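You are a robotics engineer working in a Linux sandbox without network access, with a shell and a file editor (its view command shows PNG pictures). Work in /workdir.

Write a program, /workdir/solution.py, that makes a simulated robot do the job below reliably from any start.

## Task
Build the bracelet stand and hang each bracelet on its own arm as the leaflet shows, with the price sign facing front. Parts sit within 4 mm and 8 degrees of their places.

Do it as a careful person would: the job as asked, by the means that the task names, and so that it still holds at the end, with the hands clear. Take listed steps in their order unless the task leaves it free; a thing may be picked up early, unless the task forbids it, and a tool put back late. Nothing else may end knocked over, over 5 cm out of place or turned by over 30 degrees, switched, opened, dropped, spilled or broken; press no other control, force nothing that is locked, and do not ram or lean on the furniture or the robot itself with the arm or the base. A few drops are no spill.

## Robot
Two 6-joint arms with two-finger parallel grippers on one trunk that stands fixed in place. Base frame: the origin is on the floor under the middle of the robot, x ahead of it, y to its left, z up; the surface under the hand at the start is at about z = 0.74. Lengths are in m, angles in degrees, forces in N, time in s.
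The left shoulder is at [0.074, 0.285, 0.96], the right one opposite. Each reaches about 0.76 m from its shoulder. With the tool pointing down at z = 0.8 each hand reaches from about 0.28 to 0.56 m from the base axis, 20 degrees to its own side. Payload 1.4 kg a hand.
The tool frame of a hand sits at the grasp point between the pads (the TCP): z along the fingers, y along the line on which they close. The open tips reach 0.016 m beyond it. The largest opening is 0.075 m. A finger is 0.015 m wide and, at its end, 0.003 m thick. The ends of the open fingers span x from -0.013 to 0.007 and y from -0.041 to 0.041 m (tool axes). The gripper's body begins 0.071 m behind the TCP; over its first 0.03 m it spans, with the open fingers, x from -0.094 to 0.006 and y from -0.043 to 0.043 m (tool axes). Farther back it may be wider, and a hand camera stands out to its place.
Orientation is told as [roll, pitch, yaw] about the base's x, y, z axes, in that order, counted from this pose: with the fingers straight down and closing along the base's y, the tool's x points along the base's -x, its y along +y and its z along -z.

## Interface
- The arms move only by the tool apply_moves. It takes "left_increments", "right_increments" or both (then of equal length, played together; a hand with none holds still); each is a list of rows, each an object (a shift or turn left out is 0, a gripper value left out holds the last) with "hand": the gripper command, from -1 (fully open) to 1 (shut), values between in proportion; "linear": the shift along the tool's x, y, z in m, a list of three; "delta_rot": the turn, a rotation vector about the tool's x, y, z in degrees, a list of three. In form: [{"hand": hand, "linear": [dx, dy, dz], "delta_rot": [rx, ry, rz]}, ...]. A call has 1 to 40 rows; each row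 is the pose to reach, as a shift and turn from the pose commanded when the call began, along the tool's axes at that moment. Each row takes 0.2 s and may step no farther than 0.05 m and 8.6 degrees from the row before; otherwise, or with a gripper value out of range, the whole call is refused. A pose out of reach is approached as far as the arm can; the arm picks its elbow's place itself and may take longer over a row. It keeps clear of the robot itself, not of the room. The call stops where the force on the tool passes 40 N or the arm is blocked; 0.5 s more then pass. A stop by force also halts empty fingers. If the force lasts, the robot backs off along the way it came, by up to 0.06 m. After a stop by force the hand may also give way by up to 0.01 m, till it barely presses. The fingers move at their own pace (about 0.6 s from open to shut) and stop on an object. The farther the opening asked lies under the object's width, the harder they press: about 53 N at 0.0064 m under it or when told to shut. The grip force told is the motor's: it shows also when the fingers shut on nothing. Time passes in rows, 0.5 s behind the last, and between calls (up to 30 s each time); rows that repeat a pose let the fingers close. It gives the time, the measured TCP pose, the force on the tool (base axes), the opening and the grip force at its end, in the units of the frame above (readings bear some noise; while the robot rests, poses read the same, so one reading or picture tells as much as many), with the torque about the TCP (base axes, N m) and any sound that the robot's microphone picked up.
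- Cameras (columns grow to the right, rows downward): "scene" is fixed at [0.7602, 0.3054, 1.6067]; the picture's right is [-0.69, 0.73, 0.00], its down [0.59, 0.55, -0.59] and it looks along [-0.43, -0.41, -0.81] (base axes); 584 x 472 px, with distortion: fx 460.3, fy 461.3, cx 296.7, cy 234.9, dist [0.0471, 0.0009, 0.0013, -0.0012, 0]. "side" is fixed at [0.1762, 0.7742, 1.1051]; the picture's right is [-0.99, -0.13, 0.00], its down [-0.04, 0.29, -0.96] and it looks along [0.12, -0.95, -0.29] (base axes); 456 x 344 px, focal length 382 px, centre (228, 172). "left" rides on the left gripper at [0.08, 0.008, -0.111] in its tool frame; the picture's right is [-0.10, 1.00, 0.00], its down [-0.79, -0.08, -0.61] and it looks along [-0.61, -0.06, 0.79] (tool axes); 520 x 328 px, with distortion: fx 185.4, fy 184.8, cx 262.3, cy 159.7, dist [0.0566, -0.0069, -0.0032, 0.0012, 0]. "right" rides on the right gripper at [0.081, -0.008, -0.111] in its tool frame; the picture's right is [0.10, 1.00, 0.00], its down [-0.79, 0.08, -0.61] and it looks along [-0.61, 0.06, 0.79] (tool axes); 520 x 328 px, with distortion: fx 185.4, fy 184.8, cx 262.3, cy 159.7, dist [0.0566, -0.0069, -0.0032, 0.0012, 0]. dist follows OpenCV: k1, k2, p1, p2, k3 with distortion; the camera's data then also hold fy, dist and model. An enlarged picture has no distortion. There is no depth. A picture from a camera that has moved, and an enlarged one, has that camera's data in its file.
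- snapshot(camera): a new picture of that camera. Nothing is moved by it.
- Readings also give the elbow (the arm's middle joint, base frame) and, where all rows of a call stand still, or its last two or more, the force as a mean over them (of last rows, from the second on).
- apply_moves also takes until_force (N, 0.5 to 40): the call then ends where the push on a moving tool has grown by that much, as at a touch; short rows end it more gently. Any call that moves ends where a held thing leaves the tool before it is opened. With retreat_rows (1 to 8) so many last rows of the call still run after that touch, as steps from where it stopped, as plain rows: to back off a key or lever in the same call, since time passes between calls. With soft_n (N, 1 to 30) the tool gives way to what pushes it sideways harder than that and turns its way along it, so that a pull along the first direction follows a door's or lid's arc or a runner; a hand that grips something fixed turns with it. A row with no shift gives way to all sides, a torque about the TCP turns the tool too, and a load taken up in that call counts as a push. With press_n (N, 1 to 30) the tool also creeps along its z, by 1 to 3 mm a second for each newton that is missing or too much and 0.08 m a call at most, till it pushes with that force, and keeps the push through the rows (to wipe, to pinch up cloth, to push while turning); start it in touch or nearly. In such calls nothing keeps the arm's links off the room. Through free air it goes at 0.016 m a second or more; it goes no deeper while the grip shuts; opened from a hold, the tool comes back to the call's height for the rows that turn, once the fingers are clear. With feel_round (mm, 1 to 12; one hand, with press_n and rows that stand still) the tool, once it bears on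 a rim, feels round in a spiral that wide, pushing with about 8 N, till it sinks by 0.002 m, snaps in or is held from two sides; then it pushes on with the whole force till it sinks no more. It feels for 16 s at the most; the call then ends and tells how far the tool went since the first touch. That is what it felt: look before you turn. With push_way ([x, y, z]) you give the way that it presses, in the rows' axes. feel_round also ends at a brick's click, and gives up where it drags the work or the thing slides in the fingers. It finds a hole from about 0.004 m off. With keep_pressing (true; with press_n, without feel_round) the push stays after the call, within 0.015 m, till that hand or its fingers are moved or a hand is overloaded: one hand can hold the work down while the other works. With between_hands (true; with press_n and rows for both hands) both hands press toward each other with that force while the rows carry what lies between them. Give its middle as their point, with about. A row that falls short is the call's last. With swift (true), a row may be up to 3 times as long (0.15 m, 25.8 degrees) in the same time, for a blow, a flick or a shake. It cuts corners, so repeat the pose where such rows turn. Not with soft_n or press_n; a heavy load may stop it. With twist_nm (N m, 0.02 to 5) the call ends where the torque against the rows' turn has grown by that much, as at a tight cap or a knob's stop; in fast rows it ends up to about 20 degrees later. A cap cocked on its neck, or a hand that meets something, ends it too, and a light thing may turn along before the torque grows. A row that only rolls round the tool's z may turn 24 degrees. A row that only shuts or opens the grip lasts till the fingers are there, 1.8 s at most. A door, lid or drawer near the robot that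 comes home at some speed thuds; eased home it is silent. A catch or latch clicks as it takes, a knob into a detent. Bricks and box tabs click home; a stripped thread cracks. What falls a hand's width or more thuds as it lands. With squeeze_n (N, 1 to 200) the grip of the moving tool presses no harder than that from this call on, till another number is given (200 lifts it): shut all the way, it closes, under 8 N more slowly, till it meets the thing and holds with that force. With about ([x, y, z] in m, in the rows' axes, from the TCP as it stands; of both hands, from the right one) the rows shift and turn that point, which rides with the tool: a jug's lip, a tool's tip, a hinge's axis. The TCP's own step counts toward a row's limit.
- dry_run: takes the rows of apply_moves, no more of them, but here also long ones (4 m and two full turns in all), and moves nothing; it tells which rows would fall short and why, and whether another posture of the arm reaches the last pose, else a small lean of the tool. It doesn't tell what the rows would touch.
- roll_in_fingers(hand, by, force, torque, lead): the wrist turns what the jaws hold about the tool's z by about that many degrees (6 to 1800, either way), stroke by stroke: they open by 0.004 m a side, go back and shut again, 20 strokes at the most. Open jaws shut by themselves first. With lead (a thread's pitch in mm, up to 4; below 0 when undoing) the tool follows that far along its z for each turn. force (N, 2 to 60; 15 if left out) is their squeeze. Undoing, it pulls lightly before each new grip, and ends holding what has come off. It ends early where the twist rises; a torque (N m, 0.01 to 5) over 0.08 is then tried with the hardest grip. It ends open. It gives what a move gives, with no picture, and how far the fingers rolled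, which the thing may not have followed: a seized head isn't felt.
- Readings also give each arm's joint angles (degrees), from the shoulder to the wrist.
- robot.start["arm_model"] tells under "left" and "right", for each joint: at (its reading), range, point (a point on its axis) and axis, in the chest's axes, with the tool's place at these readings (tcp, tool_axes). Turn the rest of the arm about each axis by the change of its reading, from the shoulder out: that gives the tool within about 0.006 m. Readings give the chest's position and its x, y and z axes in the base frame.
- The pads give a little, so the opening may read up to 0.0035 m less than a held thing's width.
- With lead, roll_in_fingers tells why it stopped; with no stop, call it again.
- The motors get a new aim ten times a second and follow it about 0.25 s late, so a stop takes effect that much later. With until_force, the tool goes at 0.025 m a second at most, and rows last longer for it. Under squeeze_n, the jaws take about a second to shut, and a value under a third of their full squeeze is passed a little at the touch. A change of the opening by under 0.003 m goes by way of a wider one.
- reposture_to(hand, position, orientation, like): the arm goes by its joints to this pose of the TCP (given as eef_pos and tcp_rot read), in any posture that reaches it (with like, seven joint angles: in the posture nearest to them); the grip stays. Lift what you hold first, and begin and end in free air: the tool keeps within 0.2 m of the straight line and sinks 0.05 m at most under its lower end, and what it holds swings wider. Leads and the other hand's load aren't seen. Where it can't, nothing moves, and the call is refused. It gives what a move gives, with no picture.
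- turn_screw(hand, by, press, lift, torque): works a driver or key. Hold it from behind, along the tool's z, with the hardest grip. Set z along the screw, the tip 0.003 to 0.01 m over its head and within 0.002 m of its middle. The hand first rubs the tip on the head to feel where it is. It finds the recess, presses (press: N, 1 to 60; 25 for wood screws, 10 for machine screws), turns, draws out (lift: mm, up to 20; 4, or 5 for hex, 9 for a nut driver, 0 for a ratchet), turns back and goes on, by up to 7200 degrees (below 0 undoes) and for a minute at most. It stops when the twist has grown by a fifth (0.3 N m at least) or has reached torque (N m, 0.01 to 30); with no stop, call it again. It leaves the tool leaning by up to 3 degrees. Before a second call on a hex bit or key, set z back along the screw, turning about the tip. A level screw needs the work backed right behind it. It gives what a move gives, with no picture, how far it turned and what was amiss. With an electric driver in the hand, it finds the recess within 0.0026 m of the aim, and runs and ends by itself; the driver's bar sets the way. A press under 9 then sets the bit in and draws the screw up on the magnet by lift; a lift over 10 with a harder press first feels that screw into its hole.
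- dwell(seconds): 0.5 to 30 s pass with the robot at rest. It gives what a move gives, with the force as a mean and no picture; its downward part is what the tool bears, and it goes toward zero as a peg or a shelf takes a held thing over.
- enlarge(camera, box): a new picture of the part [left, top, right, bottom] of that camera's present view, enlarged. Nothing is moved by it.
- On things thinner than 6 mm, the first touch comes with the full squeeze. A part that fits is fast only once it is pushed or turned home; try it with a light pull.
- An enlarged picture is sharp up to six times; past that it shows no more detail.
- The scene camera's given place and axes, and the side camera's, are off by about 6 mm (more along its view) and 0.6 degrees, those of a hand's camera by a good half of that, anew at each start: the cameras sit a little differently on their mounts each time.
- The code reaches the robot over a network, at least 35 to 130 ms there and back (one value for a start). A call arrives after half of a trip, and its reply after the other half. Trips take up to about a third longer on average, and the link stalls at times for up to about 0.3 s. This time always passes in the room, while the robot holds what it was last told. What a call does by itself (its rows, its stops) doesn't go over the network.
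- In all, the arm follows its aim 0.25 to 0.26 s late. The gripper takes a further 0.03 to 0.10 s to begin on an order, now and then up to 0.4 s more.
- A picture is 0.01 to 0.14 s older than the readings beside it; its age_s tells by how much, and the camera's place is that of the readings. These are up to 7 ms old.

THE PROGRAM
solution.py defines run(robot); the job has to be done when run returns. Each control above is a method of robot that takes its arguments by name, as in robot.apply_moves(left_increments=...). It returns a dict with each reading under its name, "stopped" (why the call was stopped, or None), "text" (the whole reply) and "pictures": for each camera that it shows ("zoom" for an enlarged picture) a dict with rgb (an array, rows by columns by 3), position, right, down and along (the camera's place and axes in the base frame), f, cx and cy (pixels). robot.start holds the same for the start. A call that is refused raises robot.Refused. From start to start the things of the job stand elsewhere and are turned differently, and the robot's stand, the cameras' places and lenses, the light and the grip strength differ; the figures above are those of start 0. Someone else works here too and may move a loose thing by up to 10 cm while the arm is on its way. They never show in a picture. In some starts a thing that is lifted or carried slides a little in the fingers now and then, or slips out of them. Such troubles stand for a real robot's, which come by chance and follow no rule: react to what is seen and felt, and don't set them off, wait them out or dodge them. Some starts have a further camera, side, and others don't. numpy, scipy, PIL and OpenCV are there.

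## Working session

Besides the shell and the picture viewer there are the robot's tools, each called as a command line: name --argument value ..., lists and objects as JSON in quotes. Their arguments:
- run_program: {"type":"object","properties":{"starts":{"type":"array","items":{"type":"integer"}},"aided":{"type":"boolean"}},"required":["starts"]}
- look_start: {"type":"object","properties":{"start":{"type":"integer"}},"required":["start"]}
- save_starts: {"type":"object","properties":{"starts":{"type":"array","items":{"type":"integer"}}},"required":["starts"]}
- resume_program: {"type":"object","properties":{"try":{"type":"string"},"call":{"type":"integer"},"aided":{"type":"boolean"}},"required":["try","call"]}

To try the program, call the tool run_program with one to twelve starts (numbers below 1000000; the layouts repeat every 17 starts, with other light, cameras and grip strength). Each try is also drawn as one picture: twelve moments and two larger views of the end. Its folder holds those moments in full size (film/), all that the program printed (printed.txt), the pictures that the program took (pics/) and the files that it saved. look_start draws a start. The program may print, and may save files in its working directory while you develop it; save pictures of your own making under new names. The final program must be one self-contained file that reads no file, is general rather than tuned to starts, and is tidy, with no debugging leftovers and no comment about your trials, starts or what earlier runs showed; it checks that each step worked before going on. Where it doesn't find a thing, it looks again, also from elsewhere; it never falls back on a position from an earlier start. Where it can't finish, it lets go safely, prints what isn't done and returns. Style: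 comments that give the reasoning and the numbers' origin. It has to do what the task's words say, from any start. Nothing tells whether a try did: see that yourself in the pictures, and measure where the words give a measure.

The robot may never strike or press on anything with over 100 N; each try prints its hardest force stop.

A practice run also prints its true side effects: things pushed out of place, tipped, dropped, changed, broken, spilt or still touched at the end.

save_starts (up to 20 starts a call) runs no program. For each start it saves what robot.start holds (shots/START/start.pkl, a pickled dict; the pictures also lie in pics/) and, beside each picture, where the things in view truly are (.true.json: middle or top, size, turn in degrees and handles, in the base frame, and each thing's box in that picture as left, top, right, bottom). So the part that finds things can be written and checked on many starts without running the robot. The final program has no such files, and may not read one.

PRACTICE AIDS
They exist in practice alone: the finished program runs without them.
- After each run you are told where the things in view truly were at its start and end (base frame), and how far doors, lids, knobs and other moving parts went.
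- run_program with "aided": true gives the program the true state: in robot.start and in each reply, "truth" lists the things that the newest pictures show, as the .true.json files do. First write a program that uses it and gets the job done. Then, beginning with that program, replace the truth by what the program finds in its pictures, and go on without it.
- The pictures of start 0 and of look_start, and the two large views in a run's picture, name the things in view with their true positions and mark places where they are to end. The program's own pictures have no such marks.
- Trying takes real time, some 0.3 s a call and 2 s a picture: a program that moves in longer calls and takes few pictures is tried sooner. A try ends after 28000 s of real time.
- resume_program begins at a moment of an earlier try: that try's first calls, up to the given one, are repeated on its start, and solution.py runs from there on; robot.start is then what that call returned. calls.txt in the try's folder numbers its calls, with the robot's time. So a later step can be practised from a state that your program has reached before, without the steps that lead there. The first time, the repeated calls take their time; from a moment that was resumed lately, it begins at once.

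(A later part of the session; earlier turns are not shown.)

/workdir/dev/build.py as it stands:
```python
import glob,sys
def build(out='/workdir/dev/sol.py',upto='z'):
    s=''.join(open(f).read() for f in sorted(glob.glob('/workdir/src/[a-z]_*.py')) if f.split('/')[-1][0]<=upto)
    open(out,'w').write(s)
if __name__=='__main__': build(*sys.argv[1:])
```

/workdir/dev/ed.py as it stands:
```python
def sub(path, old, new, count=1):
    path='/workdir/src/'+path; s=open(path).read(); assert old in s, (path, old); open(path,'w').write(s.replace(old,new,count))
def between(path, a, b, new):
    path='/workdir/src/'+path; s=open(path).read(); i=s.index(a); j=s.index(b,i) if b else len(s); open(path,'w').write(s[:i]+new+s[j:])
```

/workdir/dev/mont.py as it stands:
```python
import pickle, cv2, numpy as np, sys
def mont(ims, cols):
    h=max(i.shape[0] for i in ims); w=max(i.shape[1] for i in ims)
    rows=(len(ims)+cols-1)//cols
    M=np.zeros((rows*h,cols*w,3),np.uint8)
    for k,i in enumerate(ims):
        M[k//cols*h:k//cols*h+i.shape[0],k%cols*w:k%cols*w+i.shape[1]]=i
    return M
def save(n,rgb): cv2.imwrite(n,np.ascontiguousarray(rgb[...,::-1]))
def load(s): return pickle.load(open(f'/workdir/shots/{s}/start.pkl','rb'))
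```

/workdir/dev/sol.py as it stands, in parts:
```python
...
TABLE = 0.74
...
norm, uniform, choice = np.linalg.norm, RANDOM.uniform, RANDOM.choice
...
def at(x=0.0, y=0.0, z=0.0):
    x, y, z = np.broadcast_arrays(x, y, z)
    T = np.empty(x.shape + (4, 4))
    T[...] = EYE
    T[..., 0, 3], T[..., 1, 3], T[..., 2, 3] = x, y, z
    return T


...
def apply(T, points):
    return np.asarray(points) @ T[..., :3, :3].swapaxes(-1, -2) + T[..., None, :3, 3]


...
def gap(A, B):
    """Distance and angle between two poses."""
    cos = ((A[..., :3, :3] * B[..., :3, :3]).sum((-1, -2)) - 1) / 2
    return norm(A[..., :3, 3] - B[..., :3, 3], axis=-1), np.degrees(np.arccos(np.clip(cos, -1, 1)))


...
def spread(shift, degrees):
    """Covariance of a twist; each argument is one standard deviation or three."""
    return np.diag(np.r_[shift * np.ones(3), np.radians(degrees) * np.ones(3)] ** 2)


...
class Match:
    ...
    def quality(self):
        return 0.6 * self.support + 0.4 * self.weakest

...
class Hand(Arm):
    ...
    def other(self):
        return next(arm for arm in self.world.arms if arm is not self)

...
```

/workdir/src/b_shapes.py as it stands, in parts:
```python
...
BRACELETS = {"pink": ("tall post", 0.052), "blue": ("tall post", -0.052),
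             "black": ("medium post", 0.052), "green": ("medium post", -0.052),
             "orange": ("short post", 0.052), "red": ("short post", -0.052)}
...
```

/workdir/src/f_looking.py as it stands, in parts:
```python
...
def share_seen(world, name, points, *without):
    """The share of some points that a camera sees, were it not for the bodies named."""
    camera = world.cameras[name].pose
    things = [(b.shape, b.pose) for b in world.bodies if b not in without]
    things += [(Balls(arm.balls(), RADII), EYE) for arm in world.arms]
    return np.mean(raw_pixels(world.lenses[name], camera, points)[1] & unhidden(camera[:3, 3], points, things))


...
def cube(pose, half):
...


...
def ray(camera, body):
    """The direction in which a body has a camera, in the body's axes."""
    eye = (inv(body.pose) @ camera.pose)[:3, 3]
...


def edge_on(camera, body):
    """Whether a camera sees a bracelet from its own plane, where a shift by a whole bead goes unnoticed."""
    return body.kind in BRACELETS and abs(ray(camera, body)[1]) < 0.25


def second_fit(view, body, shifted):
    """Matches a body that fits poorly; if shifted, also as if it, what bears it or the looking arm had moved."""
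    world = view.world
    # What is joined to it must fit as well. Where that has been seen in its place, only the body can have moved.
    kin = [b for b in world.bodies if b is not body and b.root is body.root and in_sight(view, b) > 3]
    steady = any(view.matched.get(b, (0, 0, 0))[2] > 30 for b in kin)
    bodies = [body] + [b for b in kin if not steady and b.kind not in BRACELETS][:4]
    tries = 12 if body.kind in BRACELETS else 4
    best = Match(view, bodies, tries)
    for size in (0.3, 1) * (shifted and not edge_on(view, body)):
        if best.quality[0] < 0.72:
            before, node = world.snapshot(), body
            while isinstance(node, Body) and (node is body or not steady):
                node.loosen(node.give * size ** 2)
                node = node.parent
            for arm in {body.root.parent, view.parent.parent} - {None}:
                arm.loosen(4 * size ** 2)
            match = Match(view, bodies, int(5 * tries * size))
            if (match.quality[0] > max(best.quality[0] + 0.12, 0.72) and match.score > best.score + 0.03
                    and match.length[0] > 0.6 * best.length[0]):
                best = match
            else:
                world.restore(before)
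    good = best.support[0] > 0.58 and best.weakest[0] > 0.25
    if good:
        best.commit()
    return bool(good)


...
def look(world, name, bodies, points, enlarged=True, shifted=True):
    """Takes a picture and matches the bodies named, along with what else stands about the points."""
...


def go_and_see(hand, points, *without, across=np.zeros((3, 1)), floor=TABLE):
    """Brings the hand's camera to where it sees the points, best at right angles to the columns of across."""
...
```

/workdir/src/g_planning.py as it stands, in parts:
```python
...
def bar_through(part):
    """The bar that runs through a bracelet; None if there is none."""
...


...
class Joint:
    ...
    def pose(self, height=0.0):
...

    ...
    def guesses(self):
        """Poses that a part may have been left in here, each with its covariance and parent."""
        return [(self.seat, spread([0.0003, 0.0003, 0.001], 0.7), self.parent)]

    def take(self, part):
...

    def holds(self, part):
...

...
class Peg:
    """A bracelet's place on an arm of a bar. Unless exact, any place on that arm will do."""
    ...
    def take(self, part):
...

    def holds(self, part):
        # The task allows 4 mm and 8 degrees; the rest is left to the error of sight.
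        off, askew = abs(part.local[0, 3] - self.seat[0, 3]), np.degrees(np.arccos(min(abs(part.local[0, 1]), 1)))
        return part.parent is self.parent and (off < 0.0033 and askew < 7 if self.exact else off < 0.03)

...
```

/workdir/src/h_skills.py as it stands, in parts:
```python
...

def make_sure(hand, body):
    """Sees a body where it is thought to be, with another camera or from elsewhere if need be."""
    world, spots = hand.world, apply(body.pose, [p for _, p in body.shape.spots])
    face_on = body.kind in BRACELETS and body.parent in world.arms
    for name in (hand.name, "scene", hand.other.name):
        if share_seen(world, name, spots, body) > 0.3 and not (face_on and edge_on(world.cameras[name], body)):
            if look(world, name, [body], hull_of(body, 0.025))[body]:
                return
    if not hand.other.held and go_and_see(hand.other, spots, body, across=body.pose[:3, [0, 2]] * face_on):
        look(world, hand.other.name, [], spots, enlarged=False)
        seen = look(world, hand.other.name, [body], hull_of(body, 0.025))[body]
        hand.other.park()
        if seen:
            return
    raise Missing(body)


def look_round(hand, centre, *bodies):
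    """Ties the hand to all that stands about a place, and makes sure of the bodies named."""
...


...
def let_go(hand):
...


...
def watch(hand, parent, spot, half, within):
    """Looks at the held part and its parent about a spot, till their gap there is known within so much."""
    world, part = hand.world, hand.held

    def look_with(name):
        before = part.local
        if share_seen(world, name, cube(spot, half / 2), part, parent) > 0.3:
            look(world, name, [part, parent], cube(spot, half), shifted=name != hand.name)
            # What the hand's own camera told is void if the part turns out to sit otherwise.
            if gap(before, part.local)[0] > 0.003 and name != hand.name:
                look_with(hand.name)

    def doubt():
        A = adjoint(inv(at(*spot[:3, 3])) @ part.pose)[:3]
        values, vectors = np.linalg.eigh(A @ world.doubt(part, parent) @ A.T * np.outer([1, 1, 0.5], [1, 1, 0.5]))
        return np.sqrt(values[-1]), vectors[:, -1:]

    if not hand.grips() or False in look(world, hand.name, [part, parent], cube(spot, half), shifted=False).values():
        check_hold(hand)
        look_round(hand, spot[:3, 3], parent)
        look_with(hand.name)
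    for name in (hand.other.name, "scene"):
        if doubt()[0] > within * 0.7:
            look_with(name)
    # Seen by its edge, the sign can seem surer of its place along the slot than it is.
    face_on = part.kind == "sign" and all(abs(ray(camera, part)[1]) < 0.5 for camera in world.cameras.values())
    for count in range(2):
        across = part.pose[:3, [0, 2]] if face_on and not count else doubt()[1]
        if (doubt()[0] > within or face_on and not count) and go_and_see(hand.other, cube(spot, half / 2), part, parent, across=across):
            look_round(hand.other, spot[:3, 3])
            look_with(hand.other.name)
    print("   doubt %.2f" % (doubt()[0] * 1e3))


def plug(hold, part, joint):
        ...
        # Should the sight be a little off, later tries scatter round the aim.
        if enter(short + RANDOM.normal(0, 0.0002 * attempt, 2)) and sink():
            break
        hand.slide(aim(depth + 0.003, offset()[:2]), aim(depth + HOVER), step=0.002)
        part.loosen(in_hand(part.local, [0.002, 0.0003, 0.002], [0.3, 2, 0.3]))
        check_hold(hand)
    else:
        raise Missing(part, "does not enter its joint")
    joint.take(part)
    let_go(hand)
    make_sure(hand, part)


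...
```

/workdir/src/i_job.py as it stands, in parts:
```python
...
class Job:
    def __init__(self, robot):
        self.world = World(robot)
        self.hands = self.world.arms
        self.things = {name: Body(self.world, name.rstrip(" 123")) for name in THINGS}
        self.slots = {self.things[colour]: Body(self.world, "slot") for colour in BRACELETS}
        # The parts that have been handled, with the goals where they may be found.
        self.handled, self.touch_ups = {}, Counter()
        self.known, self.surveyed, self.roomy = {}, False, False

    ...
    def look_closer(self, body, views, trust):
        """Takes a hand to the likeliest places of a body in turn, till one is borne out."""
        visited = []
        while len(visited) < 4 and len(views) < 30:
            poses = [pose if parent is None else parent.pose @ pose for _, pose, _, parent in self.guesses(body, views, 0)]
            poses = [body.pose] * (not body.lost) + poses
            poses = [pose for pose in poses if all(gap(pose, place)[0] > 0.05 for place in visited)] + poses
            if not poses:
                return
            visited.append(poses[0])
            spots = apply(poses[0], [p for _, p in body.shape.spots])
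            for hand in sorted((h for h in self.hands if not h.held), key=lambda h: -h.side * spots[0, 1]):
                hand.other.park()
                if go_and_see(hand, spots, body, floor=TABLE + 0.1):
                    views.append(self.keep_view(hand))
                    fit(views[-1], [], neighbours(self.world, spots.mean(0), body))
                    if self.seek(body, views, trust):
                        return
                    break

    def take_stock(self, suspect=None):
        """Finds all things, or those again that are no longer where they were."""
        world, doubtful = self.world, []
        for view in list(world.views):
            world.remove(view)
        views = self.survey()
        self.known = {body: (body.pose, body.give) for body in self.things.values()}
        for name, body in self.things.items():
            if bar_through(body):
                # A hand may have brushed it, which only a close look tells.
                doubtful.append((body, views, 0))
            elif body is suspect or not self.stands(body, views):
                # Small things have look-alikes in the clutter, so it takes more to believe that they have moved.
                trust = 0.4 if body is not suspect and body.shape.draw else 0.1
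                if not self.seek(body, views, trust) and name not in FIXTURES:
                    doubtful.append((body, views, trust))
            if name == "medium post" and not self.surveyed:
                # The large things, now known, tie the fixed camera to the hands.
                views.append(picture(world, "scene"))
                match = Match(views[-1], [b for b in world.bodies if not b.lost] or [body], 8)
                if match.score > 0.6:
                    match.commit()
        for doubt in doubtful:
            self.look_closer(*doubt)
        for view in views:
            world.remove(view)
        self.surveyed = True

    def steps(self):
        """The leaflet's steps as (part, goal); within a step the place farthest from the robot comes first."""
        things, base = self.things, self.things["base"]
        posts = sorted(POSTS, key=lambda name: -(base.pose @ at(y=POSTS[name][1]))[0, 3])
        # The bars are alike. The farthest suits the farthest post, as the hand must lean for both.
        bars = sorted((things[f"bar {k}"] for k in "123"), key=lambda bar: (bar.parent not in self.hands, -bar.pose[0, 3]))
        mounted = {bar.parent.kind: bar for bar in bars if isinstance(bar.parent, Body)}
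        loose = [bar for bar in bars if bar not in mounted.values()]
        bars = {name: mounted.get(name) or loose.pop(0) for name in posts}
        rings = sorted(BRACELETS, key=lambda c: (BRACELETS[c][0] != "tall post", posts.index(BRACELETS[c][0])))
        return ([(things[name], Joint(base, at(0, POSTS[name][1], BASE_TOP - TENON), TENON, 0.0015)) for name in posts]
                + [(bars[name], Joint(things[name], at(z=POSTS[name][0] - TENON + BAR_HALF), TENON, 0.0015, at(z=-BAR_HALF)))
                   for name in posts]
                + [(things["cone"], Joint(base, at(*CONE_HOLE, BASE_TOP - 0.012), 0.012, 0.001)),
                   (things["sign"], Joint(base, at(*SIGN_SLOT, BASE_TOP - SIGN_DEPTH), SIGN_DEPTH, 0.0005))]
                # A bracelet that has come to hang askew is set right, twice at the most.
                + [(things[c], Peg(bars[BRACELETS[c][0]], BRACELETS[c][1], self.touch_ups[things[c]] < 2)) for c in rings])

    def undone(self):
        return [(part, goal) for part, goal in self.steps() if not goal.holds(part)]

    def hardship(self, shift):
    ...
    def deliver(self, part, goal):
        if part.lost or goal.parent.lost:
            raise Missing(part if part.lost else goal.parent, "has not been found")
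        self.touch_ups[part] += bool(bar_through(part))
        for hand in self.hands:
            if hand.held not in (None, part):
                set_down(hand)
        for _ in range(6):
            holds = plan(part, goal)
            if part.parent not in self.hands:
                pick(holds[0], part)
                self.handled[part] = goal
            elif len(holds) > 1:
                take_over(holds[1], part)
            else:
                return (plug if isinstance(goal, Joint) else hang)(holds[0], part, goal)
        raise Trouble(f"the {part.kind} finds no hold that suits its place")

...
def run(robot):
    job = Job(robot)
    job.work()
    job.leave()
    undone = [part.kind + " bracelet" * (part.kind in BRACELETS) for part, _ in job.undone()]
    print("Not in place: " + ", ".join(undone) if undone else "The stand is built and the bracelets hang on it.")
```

```bash
cd /workdir; cp -r src src_033; cat > /tmp/e1.py <<'E'
import sys; sys.path.insert(0,'dev')
from ed import sub, between
sub('src/f_looking.py','''    good = best.support[0] > 0.58 and best.weakest[0] > 0.25
''','''    # A poor match may bear out a place, but not move it far: it may have caught on a neighbour's edge.
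    good = best.support[0] > 0.58 and best.weakest[0] > 0.25 and (best.quality[0] > 0.72 or norm(best.x[:3]) < 0.003)
''')
sub('src/f_looking.py','''def edge_on(camera, body):
    """Whether a camera sees a bracelet from its own plane, where a shift by a whole bead goes unnoticed."""
    return body.kind in BRACELETS and abs(ray(camera, body)[1]) < 0.25
''','''def edge_on(camera, body):
    """Whether a camera sees a flat part from near its plane, where a shift in that plane goes unnoticed."""
    return abs(ray(camera, body)[1]) < (0.25 if body.kind in BRACELETS else 0.4 if body.kind == "sign" else 0)
''')
sub('src/f_looking.py','''(shifted and not edge_on(view, body))''','''(shifted and not (body.kind in BRACELETS and edge_on(view, body)))''')
sub('src/h_skills.py','''def make_sure(hand, body):
    """Sees a body where it is thought to be, with another camera or from elsewhere if need be."""
    world, spots = hand.world, apply(body.pose, [p for _, p in body.shape.spots])
    face_on = body.kind in BRACELETS and body.parent in world.arms
''','''def make_sure(hand, body, face_on=False):
    """Sees a body where it is thought to be, with another camera or from elsewhere if need be."""
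    world, spots = hand.world, apply(body.pose, [p for _, p in body.shape.spots])
    face_on |= body.kind in BRACELETS and body.parent in world.arms
''')
between('src/h_skills.py','''    def look_with(name):
        before = part.local''','''    def doubt():''','''    def look_with(name):
        before = part.local
        if share_seen(world, name, cube(spot, half / 2), part, parent) > 0.3:
            if look(world, name, [part, parent], cube(spot, half), shifted=name != hand.name)[part]:
                witnesses.append(world.cameras[name])
            # What the hand's own camera told is void if the part turns out to sit otherwise.
            if gap(before, part.local)[0] > 0.003 and name != hand.name:
                look_with(hand.name)

    def unseen():
        """Seen by its edge alone, the sign can seem far surer of its place than it is."""
        return part.kind == "sign" and all(edge_on(camera, part) for camera in witnesses)

''')
sub('src/h_skills.py','''    world, part = hand.world, hand.held

    def look_with''','''    world, part, witnesses = hand.world, hand.held, []

    def look_with''')
between('src/h_skills.py','''    for name in (hand.other.name, "scene"):
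        if doubt()''','''    print("   doubt''','''    for name in (hand.other.name, "scene"):
        if doubt()[0] > within * 0.7 or unseen():
            look_with(name)
    for _ in range(2):
        across = part.pose[:3, [0, 2]] if unseen() else doubt()[1]
        if (doubt()[0] > within or unseen()) and go_and_see(hand.other, cube(spot, half / 2), part, parent, across=across):
            look_round(hand.other, spot[:3, 3])
            look_with(hand.other.name)
''')
sub('src/h_skills.py','''    joint.take(part)
    let_go(hand)
    make_sure(hand, part)
''','''    joint.take(part)
    let_go(hand)
    make_sure(hand, part, face_on=part.kind == "sign")
''')
sub('src/g_planning.py','''        """Poses that a part may have been left in here, each with its covariance and parent."""
        return [(self.seat, spread([0.0003, 0.0003, 0.001], 0.7), self.parent)]''','''        """Poses that a part may have been left in here, home or on the rim, each with its covariance and parent."""
        return [(self.seat, spread([0.0003, 0.0003, 0.001], 0.7), self.parent),
                (at(z=self.depth) @ self.seat, spread([0.003, 0.003, 0.002], 2), self.parent)]''')
sub('src/g_planning.py','''        # The task allows 4 mm and 8 degrees; the rest is left to the error of sight.
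''','''        # The task allows 4 mm and 8 degrees.
''')
sub('src/g_planning.py','off < 0.0033 and askew < 7 if','off < 0.004 and askew < 8 if')
sub('src/i_job.py','''        self.handled, self.touch_ups = {}, Counter()
''','''        self.handled, self.touch_ups, self.inspected = {}, Counter(), set()
''')
sub('src/i_job.py','''                # A hand may have brushed it, which only a close look tells.
''','''                # A hand may have brushed it, which only a close look tells.
                self.inspected.add(body)
''')
sub('src/i_job.py','''                # A bracelet that has come to hang askew is set right, twice at the most.
                + [(things[c], Peg(bars[BRACELETS[c][0]], BRACELETS[c][1], self.touch_ups[things[c]] < 2)) for c in rings])''','''                # A bracelet swings when it is let go, so only a later look can tell that it hangs askew.
                + [(things[c], Peg(bars[BRACELETS[c][0]], BRACELETS[c][1], things[c] in self.inspected)) for c in rings])''')
sub('src/i_job.py','''        return [(part, goal) for part, goal in self.steps() if not goal.holds(part)]
''','''        """The steps still to be done. Setting a bracelet right may upset others, so it is tried twice at most."""
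        return [(part, goal) for part, goal in self.steps()
                if not (goal.holds(part) or self.touch_ups[part] > 1 and bar_through(part) is goal.parent)]
''')
sub('src/i_job.py','''        self.touch_ups[part] += bool(bar_through(part))
''','''        self.touch_ups[part] += bool(bar_through(part))
        self.inspected.discard(part)
''')
sub('src/i_job.py','''    undone = [part.kind + " bracelet" * (part.kind in BRACELETS) for part, _ in job.undone()]''','''    undone = [part.kind + " bracelet" * (part.kind in BRACELETS) for part, goal in job.steps() if not goal.holds(part)]''')
sub('src/i_job.py','''                if go_and_see(hand, spots, body, floor=TABLE + 0.1):''','''                if go_and_see(hand, spots, body, across=poses[0][:3, [0, 2]] * (body.kind == "sign"), floor=TABLE + 0.1):''')
E
python /tmp/e1.py; cat dev/ed.py; cat src/b_shapes.py
```

```text
def sub(path, old, new, count=1):
    path='/workdir/src/'+path; s=open(path).read(); assert old in s, (path, old); open(path,'w').write(s.replace(old,new,count))
def between(path, a, b, new):
    path='/workdir/src/'+path; s=open(path).read(); i=s.index(a); j=s.index(b,i) if b else len(s); open(path,'w').write(s[:i]+new+s[j:])


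# --------------------------------------------------------------------------------------------- shapes

class Solid:
    """A convex piece of a thing. For collisions it counts as its box, or as a drum about an axis."""

    def __init__(self, corners, paint=None, axis=None):
        self.corners = V = np.asarray(corners, float)
        self.paint, self.axis, self.pieces = paint, axis, [V]
        self.middle, self.half = (V.max(0) + V.min(0)) / 2, (V.max(0) - V.min(0)) / 2
        hull = ConvexHull(V)
        normals = hull.equations[:, :3]
        edges = np.array([(face[k - 1], face[k - 2], f, g) for f, face in enumerate(hull.simplices)
                          for k, g in enumerate(hull.neighbors[f]) if g > f and normals[f] @ normals[g] < 1 - 1e-7])
        self.edges = np.stack([V[edges[:, 0]], V[edges[:, 1]], np.tile(V.mean(0), (len(edges), 1))], 1)
        self.normals = normals[edges[:, 2:]]
        self.crease = self.normals.prod(1).sum(1) < 0.5
        self.planes = np.unique(hull.equations.round(7), axis=0)

    def keep_edges(self, keep):
        self.edges, self.normals, self.crease = self.edges[keep], self.normals[keep], self.crease[keep]

    def interior(self):
        """Random points well inside."""
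        points = RANDOM.dirichlet(np.full(len(self.corners), 1.5 / len(self.corners)), 600) @ self.corners
        depth = -(points @ self.planes[:, :3].T + self.planes[:, 3]).max(1)
        return points[depth > min(0.0045, depth.max() / 2)]

    def outline(self, eye):
        """The edges that show from the eye: the silhouette and the sharp creases."""
        facing = ((eye - self.edges[:, :1]) * self.normals).sum(2) > 0
        return self.edges[(facing[:, 0] != facing[:, 1]) | (self.crease & facing[:, 0])]

    def hides(self, points, eye, grow):
        depth = points @ self.planes[:, :3].T + self.planes[:, 3] - grow
        slope = (eye - points) @ self.planes[:, :3].T
        cross = -depth / np.where(slope == 0, 1e-12, slope)
        return np.where(slope < 0, cross, 0).max(1) < np.where(slope >= 0, cross, 1).min(1)

    def distance(self, points):
        d = abs(points - self.middle)
        if self.axis is None:
            d -= self.half
        else:
            a = self.axis
            d = np.stack([np.hypot(d[:, a - 1], d[:, a - 2]) - self.half[a - 1], d[:, a] - self.half[a]], 1)
        return norm(np.maximum(d, 0), axis=1) + np.minimum(d.max(1), 0)


def behind_balls(points, eye, centres, radii):
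    """Whether a ball lies between each point and the eye."""
    rays, centres = points - eye, centres - eye
    lengths = norm(rays, axis=1, keepdims=True)
    along = (rays / lengths) @ centres.T
    chord = radii ** 2 - (centres ** 2).sum(1) + along ** 2
    return ((chord > 0) & (along > 0) & (along - np.sqrt(abs(chord)) < lengths)).any(1)


class Beads:
    """A bracelet: a ring of beads about the y axis."""
    COUNT, CIRCLE, BEAD = 17, 0.0332, 0.0058

    def __init__(self, paint, margin=0.0):
        self.paint, self.margin = paint, margin
        self.centres = (ry(np.arange(self.COUNT) * 360 / self.COUNT) @ at(z=self.CIRCLE))[:, :3, 3]
        self.corners = np.vstack([self.centres * (1 + self.BEAD / self.CIRCLE) + [0, s * self.BEAD, 0] for s in (-1, 1)])
        self.pieces = self.centres[:, None] + self.BEAD * np.vstack([np.eye(3), -np.eye(3)])

    def interior(self):
        return self.centres

    def outline(self, eye):
        u = np.cross(eye - self.centres, [0.3, 0.5, 0.8])
        v = np.cross(eye - self.centres, u)
        a = np.linspace(0, 2 * np.pi, 25)[:, None, None]
        rim = self.centres + self.BEAD * (np.cos(a) * u / norm(u, axis=1)[:, None]
                                          + np.sin(a) * v / norm(v, axis=1)[:, None])
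        edges = np.stack([rim[:-1], rim[1:], 0 * rim[1:] + self.centres], 2).reshape(-1, 3, 3)
        # One bead hardly shows against another.
        return edges[~self.hides(2 * edges[:, 0] - eye, eye, -0.0002)]

    def hides(self, points, eye, grow):
        return behind_balls(points, eye, self.centres, self.BEAD + grow)

    def distance(self, points):
        return np.hypot(np.hypot(points[:, 0], points[:, 2]) - self.CIRCLE, points[:, 1]) - self.BEAD - self.margin


def rectangle(width, depth, z, x=0.0, y=0.0):
    return [(x + i * width / 2, y + j * depth / 2, z) for i, j in ((1, 1), (-1, 1), (-1, -1), (1, -1))]


def circle(radius, z, x=0.0, y=0.0):
    a = np.arange(28) * 2 * np.pi / 28
    return list(zip(x + 1.004 * radius * np.cos(a), y + 1.004 * radius * np.sin(a), z + 0 * a))


def box(width, depth, bottom, top, paint=None, x=0.0, y=0.0):
    return Solid(rectangle(width, depth, bottom, x, y) + rectangle(width, depth, top, x, y), paint)


def lathed(profile, paint, axis=2):
    return Solid(np.roll(sum((circle(r, z) for r, z in profile), []), axis - 2, 1), paint, axis)


class Shape:
    """What a kind of thing looks like, how it may lie and, for a part, how it can be held.

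    marks: outlines of holes, counter-clockwise seen from outside.
    rests: its poses on a level surface, the one in which it is laid out first.
    turns: the turns that leave it the same.
    balls: (x, y, z, radius) that fill it, to keep it clear of things while it is carried.
    draw: a function that draws random grasps as families of (hand poses, width, costs).
    weight: in N, as the arm's sag tells it.
    """

    def __init__(self, solids, marks=(), rests=(EYE,), turns=(EYE,), balls=(), draw=None, weight=0.1):
        self.solids, self.rests, self.turns, self.weight = solids, np.array(rests), np.array(turns), weight
        self.marks, self.balls, self.draw = [np.array(m) for m in marks], np.array(balls), draw
        self.corners = np.vstack([s.corners for s in solids])
        self.middle = (self.corners.max(0) + self.corners.min(0)) / 2
        self.radius = norm(self.corners - self.middle, axis=1).max()

    def outline(self, eye):
        """Rows of (start, end, a point inside) for the edges that may show from the eye."""
        edges = [s.outline(eye) for s in self.solids]
        edges += [np.stack([m, np.roll(m, 1, 0), 0 * m + m.mean(0)], 1) for m in self.marks
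                  if np.cross(m[1] - m[0], m[2] - m[1]) @ (eye - m[0]) > 0]
        return np.vstack(edges)

    def hides(self, points, eye, grow=-2e-4):
        """Whether the shape, grown by so much, lies between each point and the eye."""
        hidden = np.zeros(len(points), bool)
        near = np.flatnonzero(behind_balls(points, eye, self.middle[None], self.radius + abs(grow)))
        for solid in self.solids if len(near) else ():
            hidden[near] |= solid.hides(points[near], eye, grow)
        return hidden

    def distance(self, points):
        return np.min([s.distance(points.reshape(-1, 3)) for s in self.solids], 0).reshape(points.shape[:-1])

    @cached_property
    def spots(self):
        """Some twenty points (paint, place) spread through the shape."""
        spots = [(s.paint, p) for s in self.solids for p in s.interior()]
        places, chosen = np.array([p for _, p in spots]), [0]
        while len(chosen) < 20:
            chosen.append(cdist(places, places[chosen]).min(1).argmax())
        return [spots[i] for i in chosen]

    def grasps(self, count):
        """Random grasps (hand poses in the part's frame, widths, costs) that keep the part off the palm."""
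        families = self.draw(count)
        poses = np.vstack([f[0] for f in families])
        widths, costs = (np.concatenate([f[k] * np.ones(len(f[0])) for f in families]) for k in (1, 2))
        palm = np.array(ARM_BALLS[6])
        free = (self.distance(apply(poses, palm[:, :3])) - palm[:, 3]).min(1) > 0.006
        return poses[free], widths[free], costs[free]


TIP = 0.016


def pinch(T, depth=0.009):
    """Grasps that close along the y of T on its origin, the tips reaching depth past it along -z."""
    return T @ DOWN @ at(0.001, 0, depth - TIP)


def around(step):
    return np.arange(-180.0, 180, step)


# All sizes below were measured by fitting the shapes to enlarged pictures.
TENON, BASE_TOP, BAR_HALF = 0.018, 0.026, 0.0165


def post_shape(length):
    def tenon(end, inward):
        return Solid(rectangle(0.011, 0.011, end) + rectangle(0.014, 0.014, end + inward * 0.0015)
                     + rectangle(0.014, 0.014, end + inward * TENON), "wood")

    def draw(n):
        spot = at(z=uniform(0.029, length - 0.029, n))
        return [(pinch(spot @ rz(choice(around(90), n)) @ ry(uniform(-180, 180, n)), 0.011), 0.024, 0.0)]

    return Shape([box(0.0236, 0.0236, TENON, length - TENON, "wood"), tenon(0, 1), tenon(length, -1)],
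                 rests=[EYE, at(-length / 2, 0, 0.012) @ ry(90)],
                 turns=chain([EYE, at(z=length) @ rx(180)], rz(around(90))), draw=draw, weight=5.6 * (length - 0.023),
                 balls=[(0, 0, z, 0.015) for z in np.linspace(0.012, length - 0.012, int(length / 0.015))])


def bar_shape():
    def draw(n):
        # The block's flat sides set the bar straight in the hand and take a push best; the farther out on
        # an arm, the more easily the bar pivots between the pads.
        m = n // 4
        on_block = pinch(at(z=0.002) @ rz(choice([0, 180], m)) @ ry(uniform(-50, 50, m) + choice([0, 0, 180], m)))
        x, depth = uniform(0.026, 0.075, n) * choice([-1, 1], n), uniform(0.003, 0.01, n)
        on_arm = pinch(at(x) @ rx(uniform(-1, 1, n) * choice([60, 180], n)) @ rz(choice([0, 180], n))
                       @ ry(uniform(-70, 70, n)), depth)
        # The finger's plate must not reach over the block, which stands out from the linen.
        corners = apply(inv(on_arm) @ at(np.sign(x) * 0.014), [(0, y, z) for y in (-0.0165, 0.0165)
                                                                 for z in (-0.0165, 0.0165)])
        ok = ~((corners[..., 0] < 0.009) & (corners[..., 2] < 0.018)
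               & (corners[..., 0] > corners[..., 2] - 0.023)).any(1)
        return [(on_block, 0.033, 0.0), (on_arm[ok], 0.031, (0.4 + 15 * abs(x) + 0.003 / depth)[ok])]

    arms = [lathed([(0.0155, s * 0.014), (0.0155, s * 0.083), (0.0146, s * 0.0851), (0.0125, s * 0.086)], "linen", 0)
            for s in (-1, 1)]
    return Shape([box(0.028, 0.033, -BAR_HALF, BAR_HALF, "wood")] + arms,
                 rests=[at(z=BAR_HALF)], turns=rz([0, 180]), draw=draw, weight=0.7,
                 balls=[(x, 0, 0, 0.018) for x in np.linspace(-0.074, 0.074, 11)] + [(0, 0, 0, 0.023)])


def cone_shape():
    def draw(n):
        # The collar gives the pads a line to bear on, the taper hardly more than a point.
        def at_height(z):
            return pinch(at(z=z) @ rz(uniform(-180, 180, n // 2)) @ ry(uniform(-140, 140, n // 2)))
        z = uniform(0.038, 0.06, n // 2)
        return [(at_height(0.0245), 0.028, 0.0), (at_height(z), 0.035 - 0.33 * z, 30 * z)]

    return Shape([lathed([(0.014, 0.012), (0.014, 0.024)], "wood"),
                  lathed([(0.0125, 0.024), (0.0047, 0.0705), (0.0035, 0.0717)], "linen"),
                  lathed([(0.004, 0), (0.005, 0.001), (0.005, 0.012)], "wood")],
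                 rests=[EYE, at(-0.03, 0, 0.0185) @ ry(101)], turns=rz(around(12)), draw=draw,
                 balls=[(0, 0, z, r) for z, r in ((0.005, 0.006), (0.019, 0.015), (0.036, 0.012), (0.05, 0.009),
                                                   (0.064, 0.008))])


def sign_shape():
    def draw(n):
        # Held by its faces only, since a card buckles when squeezed edge to edge. Its play in the rack
        # and the soft wrist let it be taken somewhat askew, which gains reach.
        x, askew = uniform(-0.027, 0.027, n), uniform(-12, 12, n) * choice([0, 0, 1], n)
        spot = at(x, 0, uniform(0.025, 0.041, n)) @ rx(askew)
        return [(pinch(spot @ rz(choice([0, 180], n)) @ ry(uniform(-180, 180, n))), 0.003,
                 25 * abs(x) + abs(askew) / 3)]

    return Shape([box(0.07, 0.003, 0, 0.05, "linen")], draw=draw,
                 rests=[EYE, at(0, -0.025, 0.0015) @ rx(-90), at(0, 0.025, 0.0015) @ rx(90)],
                 balls=[(x, 0, z, 0.007) for x in np.linspace(-0.03, 0.03, 6) for z in np.linspace(0.005, 0.045, 4)])


def bracelet_shape(colour):
    beads = Beads(colour)
    steps = around(360 / Beads.COUNT)

    def draw(n):
        # Two neighbouring beads are pinched. The more nearly that is along the ring's axis, the more of the
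        # hole is left to the bar; a ring that lies flat is pinched across, and only just past the beads' middle.
        between = ry(choice(steps, n) + 180 / Beads.COUNT) @ at(z=Beads.CIRCLE)
        lean, roll = uniform(-55, 55, n), uniform(-1, 1, n) * choice([0, 40, 60, 110], n)
        poses = pinch(between @ rx(roll) @ rz(choice([0, 180], n)) @ ry(lean), np.where(abs(roll) < 60, 0.007, 0.004))
        fingers = [apply(poses @ at(y=s * Beads.BEAD), FINGER_BALLS[:, :3] * [1, s, 1]).reshape(-1, 3) for s in (1, -1)]
        ok = np.min([beads.distance(f).reshape(n, -1) - FINGER_BALLS[:, 3] for f in fingers], (0, 2)) > -0.0025
        return [(poses[ok], 0.011, ((lean / 50) ** 2 + (roll / 50) ** 2)[ok])]

    return Shape([beads], rests=[at(z=0.046), at(z=Beads.BEAD) @ rx(90)], turns=chain(rz([0, 180]), ry(steps)),
                 balls=np.c_[beads.centres, np.full(Beads.COUNT, 0.006)], draw=draw, weight=0.35)


# The stand's frame has its front toward -y, so +x is the right in the leaflet's pictures.
POSTS = {"short post": (0.0895, -0.046), "medium post": (0.1445, 0.029), "tall post": (0.1995, 0.104)}
CONE_HOLE, SIGN_SLOT, SIGN_DEPTH = (0.055, -0.109), (-0.045, -0.109), 0.01
# The rack's holes, as the poses of what stands in them.
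RACK_SEATS = {"cone": [at(0.065, -0.068, 0.012)], "sign": [at(-0.04, -0.068, 0.024 - SIGN_DEPTH)],
              **{post: at([-0.07, 0, 0.07], 0, 0.024 - TENON) for post in POSTS}}
# Where the leaflet hangs each bracelet, in the order of its steps 5 and 6: post and place along the bar.
BRACELETS = {"pink": ("tall post", 0.052), "blue": ("tall post", -0.052),
             "black": ("medium post", 0.052), "green": ("medium post", -0.052),
             "orange": ("short post", 0.052), "red": ("short post", -0.052)}

FINGERTIP = Solid([(x, y, 0.0155) for x in (0.0059, -0.0051) for y in (0, 0.003)]
                  + [(0.0049, 0, -0.0165), (-0.0321, 0, -0.0165), (0.0049, 0.0095, -0.0165)])
FINGERTIP.crease[:] = False

# Where the base meets the table its edges are lost in shadow, so they are not matched.
SLAB = box(0.2, 0.26, 0, BASE_TOP, "wood")
SLAB.keep_edges(SLAB.edges[:, :2, 2].max(1) > 0)

SHAPES = {name: post_shape(length) for name, (length, _) in POSTS.items()}
SHAPES.update({colour: bracelet_shape(colour) for colour in BRACELETS})
SHAPES.update(
    bar=bar_shape(), cone=cone_shape(), sign=sign_shape(),
    base=Shape([SLAB],
               [rectangle(0.0146, 0.0146, BASE_TOP, 0, y) for _, y in POSTS.values()]
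               + [circle(0.0054, BASE_TOP, *CONE_HOLE), rectangle(0.0712, 0.0042, BASE_TOP, *SIGN_SLOT)]),
    rack=Shape([box(0.22, 0.117, 0, 0.024, "dark", y=-0.033)],
               [rectangle(0.015, 0.015, 0.024), circle(0.0055, 0.024, 0.065, -0.068)]),
    # The part of a holder that one bracelet stands in.
    slot=Shape([box(0.072, 0.05, 0, 0.006, "tray")]
               + [box(0.072, 0.0037, 0.006, 0.029, "tray", y=y) for y in (-0.0085, 0.0085)]),
    halo=Shape([Beads(None, 0.005)]),
    carton=Shape([box(0.1, 0.175, 0, 0.09, "tray")]),
    # The leaflet is an A3 sheet that leans back from its lower edge.
    leaflet=Shape([Solid(apply(ry(-60), rectangle(0.297, 0.42, 0, 0.152) + rectangle(0.297, 0.42, -0.002, 0.152)),
                         "linen")]),
    fingertip=Shape([FINGERTIP]),
    # A finger and the palm, in the tool's frame, with the finger's pad at y = 0.
    finger=Shape([FINGERTIP,
                  Solid([(x, y, z) for z, back, thick in ((-0.016, -0.034, 0.012), (-0.055, -0.1, 0.03))
                         for x in (0.007, back) for y in (0, thick)]),
                  box(0.051, 0.075, -0.072, -0.057, x=-0.02, y=-0.003)]),
    palm=Shape([box(0.1, 0.086, -0.087, -0.068, x=-0.044), box(0.06, 0.06, -0.2, -0.087, x=-0.044)]),
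    # The robot's own crossbar and mast.
    trunk=Shape([box(0.234, 0.9, 0.805, 0.868, x=0.042), box(0.07, 0.07, 0.868, 1.8, x=-0.047)]
                + [box(0.08, 0.08, 0.868, 0.93, x=0.06, y=y) for y in (-0.3, 0.3)]))


def clearance(points, radii, obstacles, floor=TABLE, far=0.03):
    """Least gap, up to far, between each set of balls and the floor or any (shape, pose) obstacle."""
    room = np.minimum(points[..., 2] - floor - radii, far)
    low, high = points.min((0, 1)), points.max((0, 1))
    for shape, T in obstacles:
        middle = T[:3, :3] @ shape.middle + T[:3, 3]
        if norm(middle - np.clip(middle, low, high)) > shape.radius + 0.05 + far:
            continue
        offset = points - middle
        near = np.einsum("ijk,ijk->ij", offset, offset) < (shape.radius + far + radii) ** 2
        if near.any():
            gaps = shape.distance(apply(inv(T), points[near])) - np.broadcast_to(radii, near.shape)[near]
            room[near] = np.minimum(room[near], gaps)
    return room.min(1)


def arm_room(points, obstacles, floor=TABLE):
    """Least gap that the balls of an arm keep from the obstacles, and its hand from its own upper arm."""
    elbow = points[:, 4:5]
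    down = (points[:, :1] - elbow) / norm(points[:, :1] - elbow, axis=2, keepdims=True)
    offset = points[:, HAND] - elbow
    offset -= np.clip((offset * down).sum(2, keepdims=True), 0, UPPER_ARM) * down
    return np.minimum(clearance(points, RADII, obstacles, floor), (norm(offset, axis=2) - RADII[HAND]).min(1) - RADII[0])Traceback (most recent call last):
  File "/tmp/e1.py", line 3, in <module>
    sub('src/f_looking.py','''    good = best.support[0] > 0.58 and best.weakest[0] > 0.25
    ~~~^^^^^^^^^^^^^^^^^^^^^^^^^^^^^^^^^^^^^^^^^^^^^^^^^^^^^^^^^^^^^^^^^^^^^^^^^^^^^^^^^^^
    ''','''    # A poor match may bear out a place, but not move it far: it may have caught on a neighbour's edge.
    ^^^^^^^^^^^^^^^^^^^^^^^^^^^^^^^^^^^^^^^^^^^^^^^^^^^^^^^^^^^^^^^^^^^^^^^^^^^^^^^^^^^^^^^^^^^^^^^^^^^^^^^^^^^^^^
        good = best.support[0] > 0.58 and best.weakest[0] > 0.25 and (best.quality[0] > 0.72 or norm(best.x[:3]) < 0.003)
        ^^^^^^^^^^^^^^^^^^^^^^^^^^^^^^^^^^^^^^^^^^^^^^^^^^^^^^^^^^^^^^^^^^^^^^^^^^^^^^^^^^^^^^^^^^^^^^^^^^^^^^^^^^^^^^^^^
    ''')
    ^^^^
  File "/workdir/dev/ed.py", line 2, in sub
    path='/workdir/src/'+path; s=open(path).read(); assert old in s, (path, old); open(path,'w').write(s.replace(old,new,count))
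                                 ~~~~^^^^^^
FileNotFoundError: [Errno 2] No such file or directory: '/workdir/src/src/f_looking.py'
```

```bash
cd /workdir; sed -i "s#'src/#'#g" /tmp/e1.py; python /tmp/e1.py && python dev/build.py && export OMP_NUM_THREADS=1 && timeout 500 python dev/fake.py 3 2>&1 | tail -5; cat dev/mk.sh; grep -c "left the tool" runs/0[23]*/log.txt 2>/dev/null | grep -v ":0"; grep -h -B12 "Trying again.*left the tool" runs/0[23]*/log.txt | grep "^pick\|^plug\|^hang\|^take\|left the tool" | cut -c1-120
```

```text
3  | undone 0 calls 200 dry 17 t 724 cpu 23
#!/bin/bash
# usage: mk.sh exp   -> solution.py = src + harness + exp
cd /workdir; python dev/build.py; cat dev/sol.py dev/harness.py dev/$1.py > solution.py; python -m py_compile solution.py
runs/027_start17/log.txt:1
runs/031_start34/log.txt:4
runs/031_start41/log.txt:7
runs/033_start40/log.txt:4
pick c217 t549 cpu51 left cost 3.6 at [-40.9   0.   27.6] bar
  >> 229 apply_moves ['stopped in row 12 (left hand): the held thing left the tool; the commanded pose is now the measur
Trying again: left arm: stopped in row 12 (left hand): the held thing left the tool; the commanded pose is now the measu
pick c186 t425 cpu20 right cost 9.8 at [-57.3   0.   58. ] bar
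  >> 198 apply_moves ['stopped in row 15 (right hand): the held thing left the tool; the commanded pose is now the measu
Trying again: right arm: stopped in row 15 (right hand): the held thing left the tool; the commanded pose is now the mea
  >> 570 apply_moves ['stopped in row 16 (right hand): the held thing left the tool; the commanded pose is now the measu
Trying again: right arm: stopped in row 16 (right hand): the held thing left the tool; the commanded pose is now the mea
pick c253 t609 cpu29 left cost 2.8 at [-49.8   0.   25.9] bar
plug c264 t637 cpu29 left cost 0.1 at [-49.4   0.6  26.5] bar
  >> 265 apply_moves ['heard: thud', 'stopped in row 17 (left hand): the held thing left the tool; the commanded pose is
Trying again: left arm: stopped in row 17 (left hand): the held thing left the tool; the commanded pose is now the measu
```

```bash
cd /workdir; grep "TRUTH.*stand base" runs/033_start*/log.txt | cut -c10-100; sed -n 222,250p runs/033_start62/log.txt | cut -c1-150;  sed -n 240,250p runs/033_start62/calls.txt | cut -c1-200
```

```text
    nudge [-28.   0.  -9.   0.   0.   0.] [-45.  -1.  10. -23.   9.  13.]
   lowered [-0.6  0.1 14.5]
  slide c224 miss [0.9 0.3 2.3] 0.2 deg Fz 0 w 32.6 kg 0.75
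   pushed 0 [ 0.1 -0.8  0.3]
  p75 c225 right f857 bar True 0.90/0.59/286 moved 0.3/0.2; tall post None 0.00/0.00/0 moved 0.5/0.1 +1/2
  p76 c226 left f1124 bar True 0.94/0.88/332 moved 0.6/0.3; tall post True 0.98/0.97/124 moved 1.0/0.2 +2/2
   doubt 0.57
   offset [ 0.1 -0.4  0.3]
  slide c228 miss [ 1.4  0.1 -0.9] 0.2 deg Fz -0 w 46.6 
  p77 c229 right f337 bar True 0.99/0.97/176 moved 0.9/0.4 +3/3
DONE bar 31 [-0.  -0.   0.1  0.  -0.1  0.4]
checkpoint 229 t 507.1
pick c229 t507 cpu25 right cost 4.5 at [25.5  0.  58.8] cone
  p78 c233 right f191 cone True 0.97/0.94/59 moved 1.1/0.6 +2/3
  p79 c235 right f345 cone True 0.96/0.95/108 moved 2.3/1.3 +3/4
  slide c236 miss [-0.8  0.1  0.3] 0.2 deg Fz -0 w 29.6 
  p80 c237 right f324 cone True 0.98/0.96/117 moved 1.7/0.5 +3/4
  slide c238 miss [-0.8 -0.8 -0.5] 0.1 deg Fz -1 w 29.6 
  slide c240 miss [ 1.2 -0.   0.8] 0.3 deg Fz -1 w 15.0 kg 0.10
  p81 c241 right f304 cone True 0.96/0.92/104 moved 0.8/0.6 +3/5
plug c241 t542 cpu26 right cost 3.0 at [24.2 -0.3 58.3] cone
  p82 c244 right f301 cone True 0.98/0.98/100 moved 0.4/0.1 +0/3
  p83 c245 right f191 base True 1.00/1.00/99 moved 17.2/1.6; cone True 0.98/0.96/62 moved 0.2/0.1 +2/2
Trying again: right arm: pose out of reach
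RECOVER 245 right arm: pose out of reach
checkpoint 245 t 552.6
checkpoint 245 t 552.6
plug c245 t553 cpu28 right cost 5.3 at [24.5 -0.3 58.2] cone
  p84 c247 right f292 cone True 0.98/0.98/102 moved 0.3/0.1 +0/3
240 541.5 s apply_moves
241 541.6 s enlarge
242 550.4 s apply_moves
243 552.6 s apply_moves
244 552.7 s enlarge
245 553.0 s enlarge
246 555.6 s apply_moves
247 555.6 s enlarge
248 555.9 s enlarge
249 559.4 s apply_moves
250 559.4 s enlarge
```

```bash
cd /workdir; bash dev/mk.sh exp3
```

```text
(no output)
```

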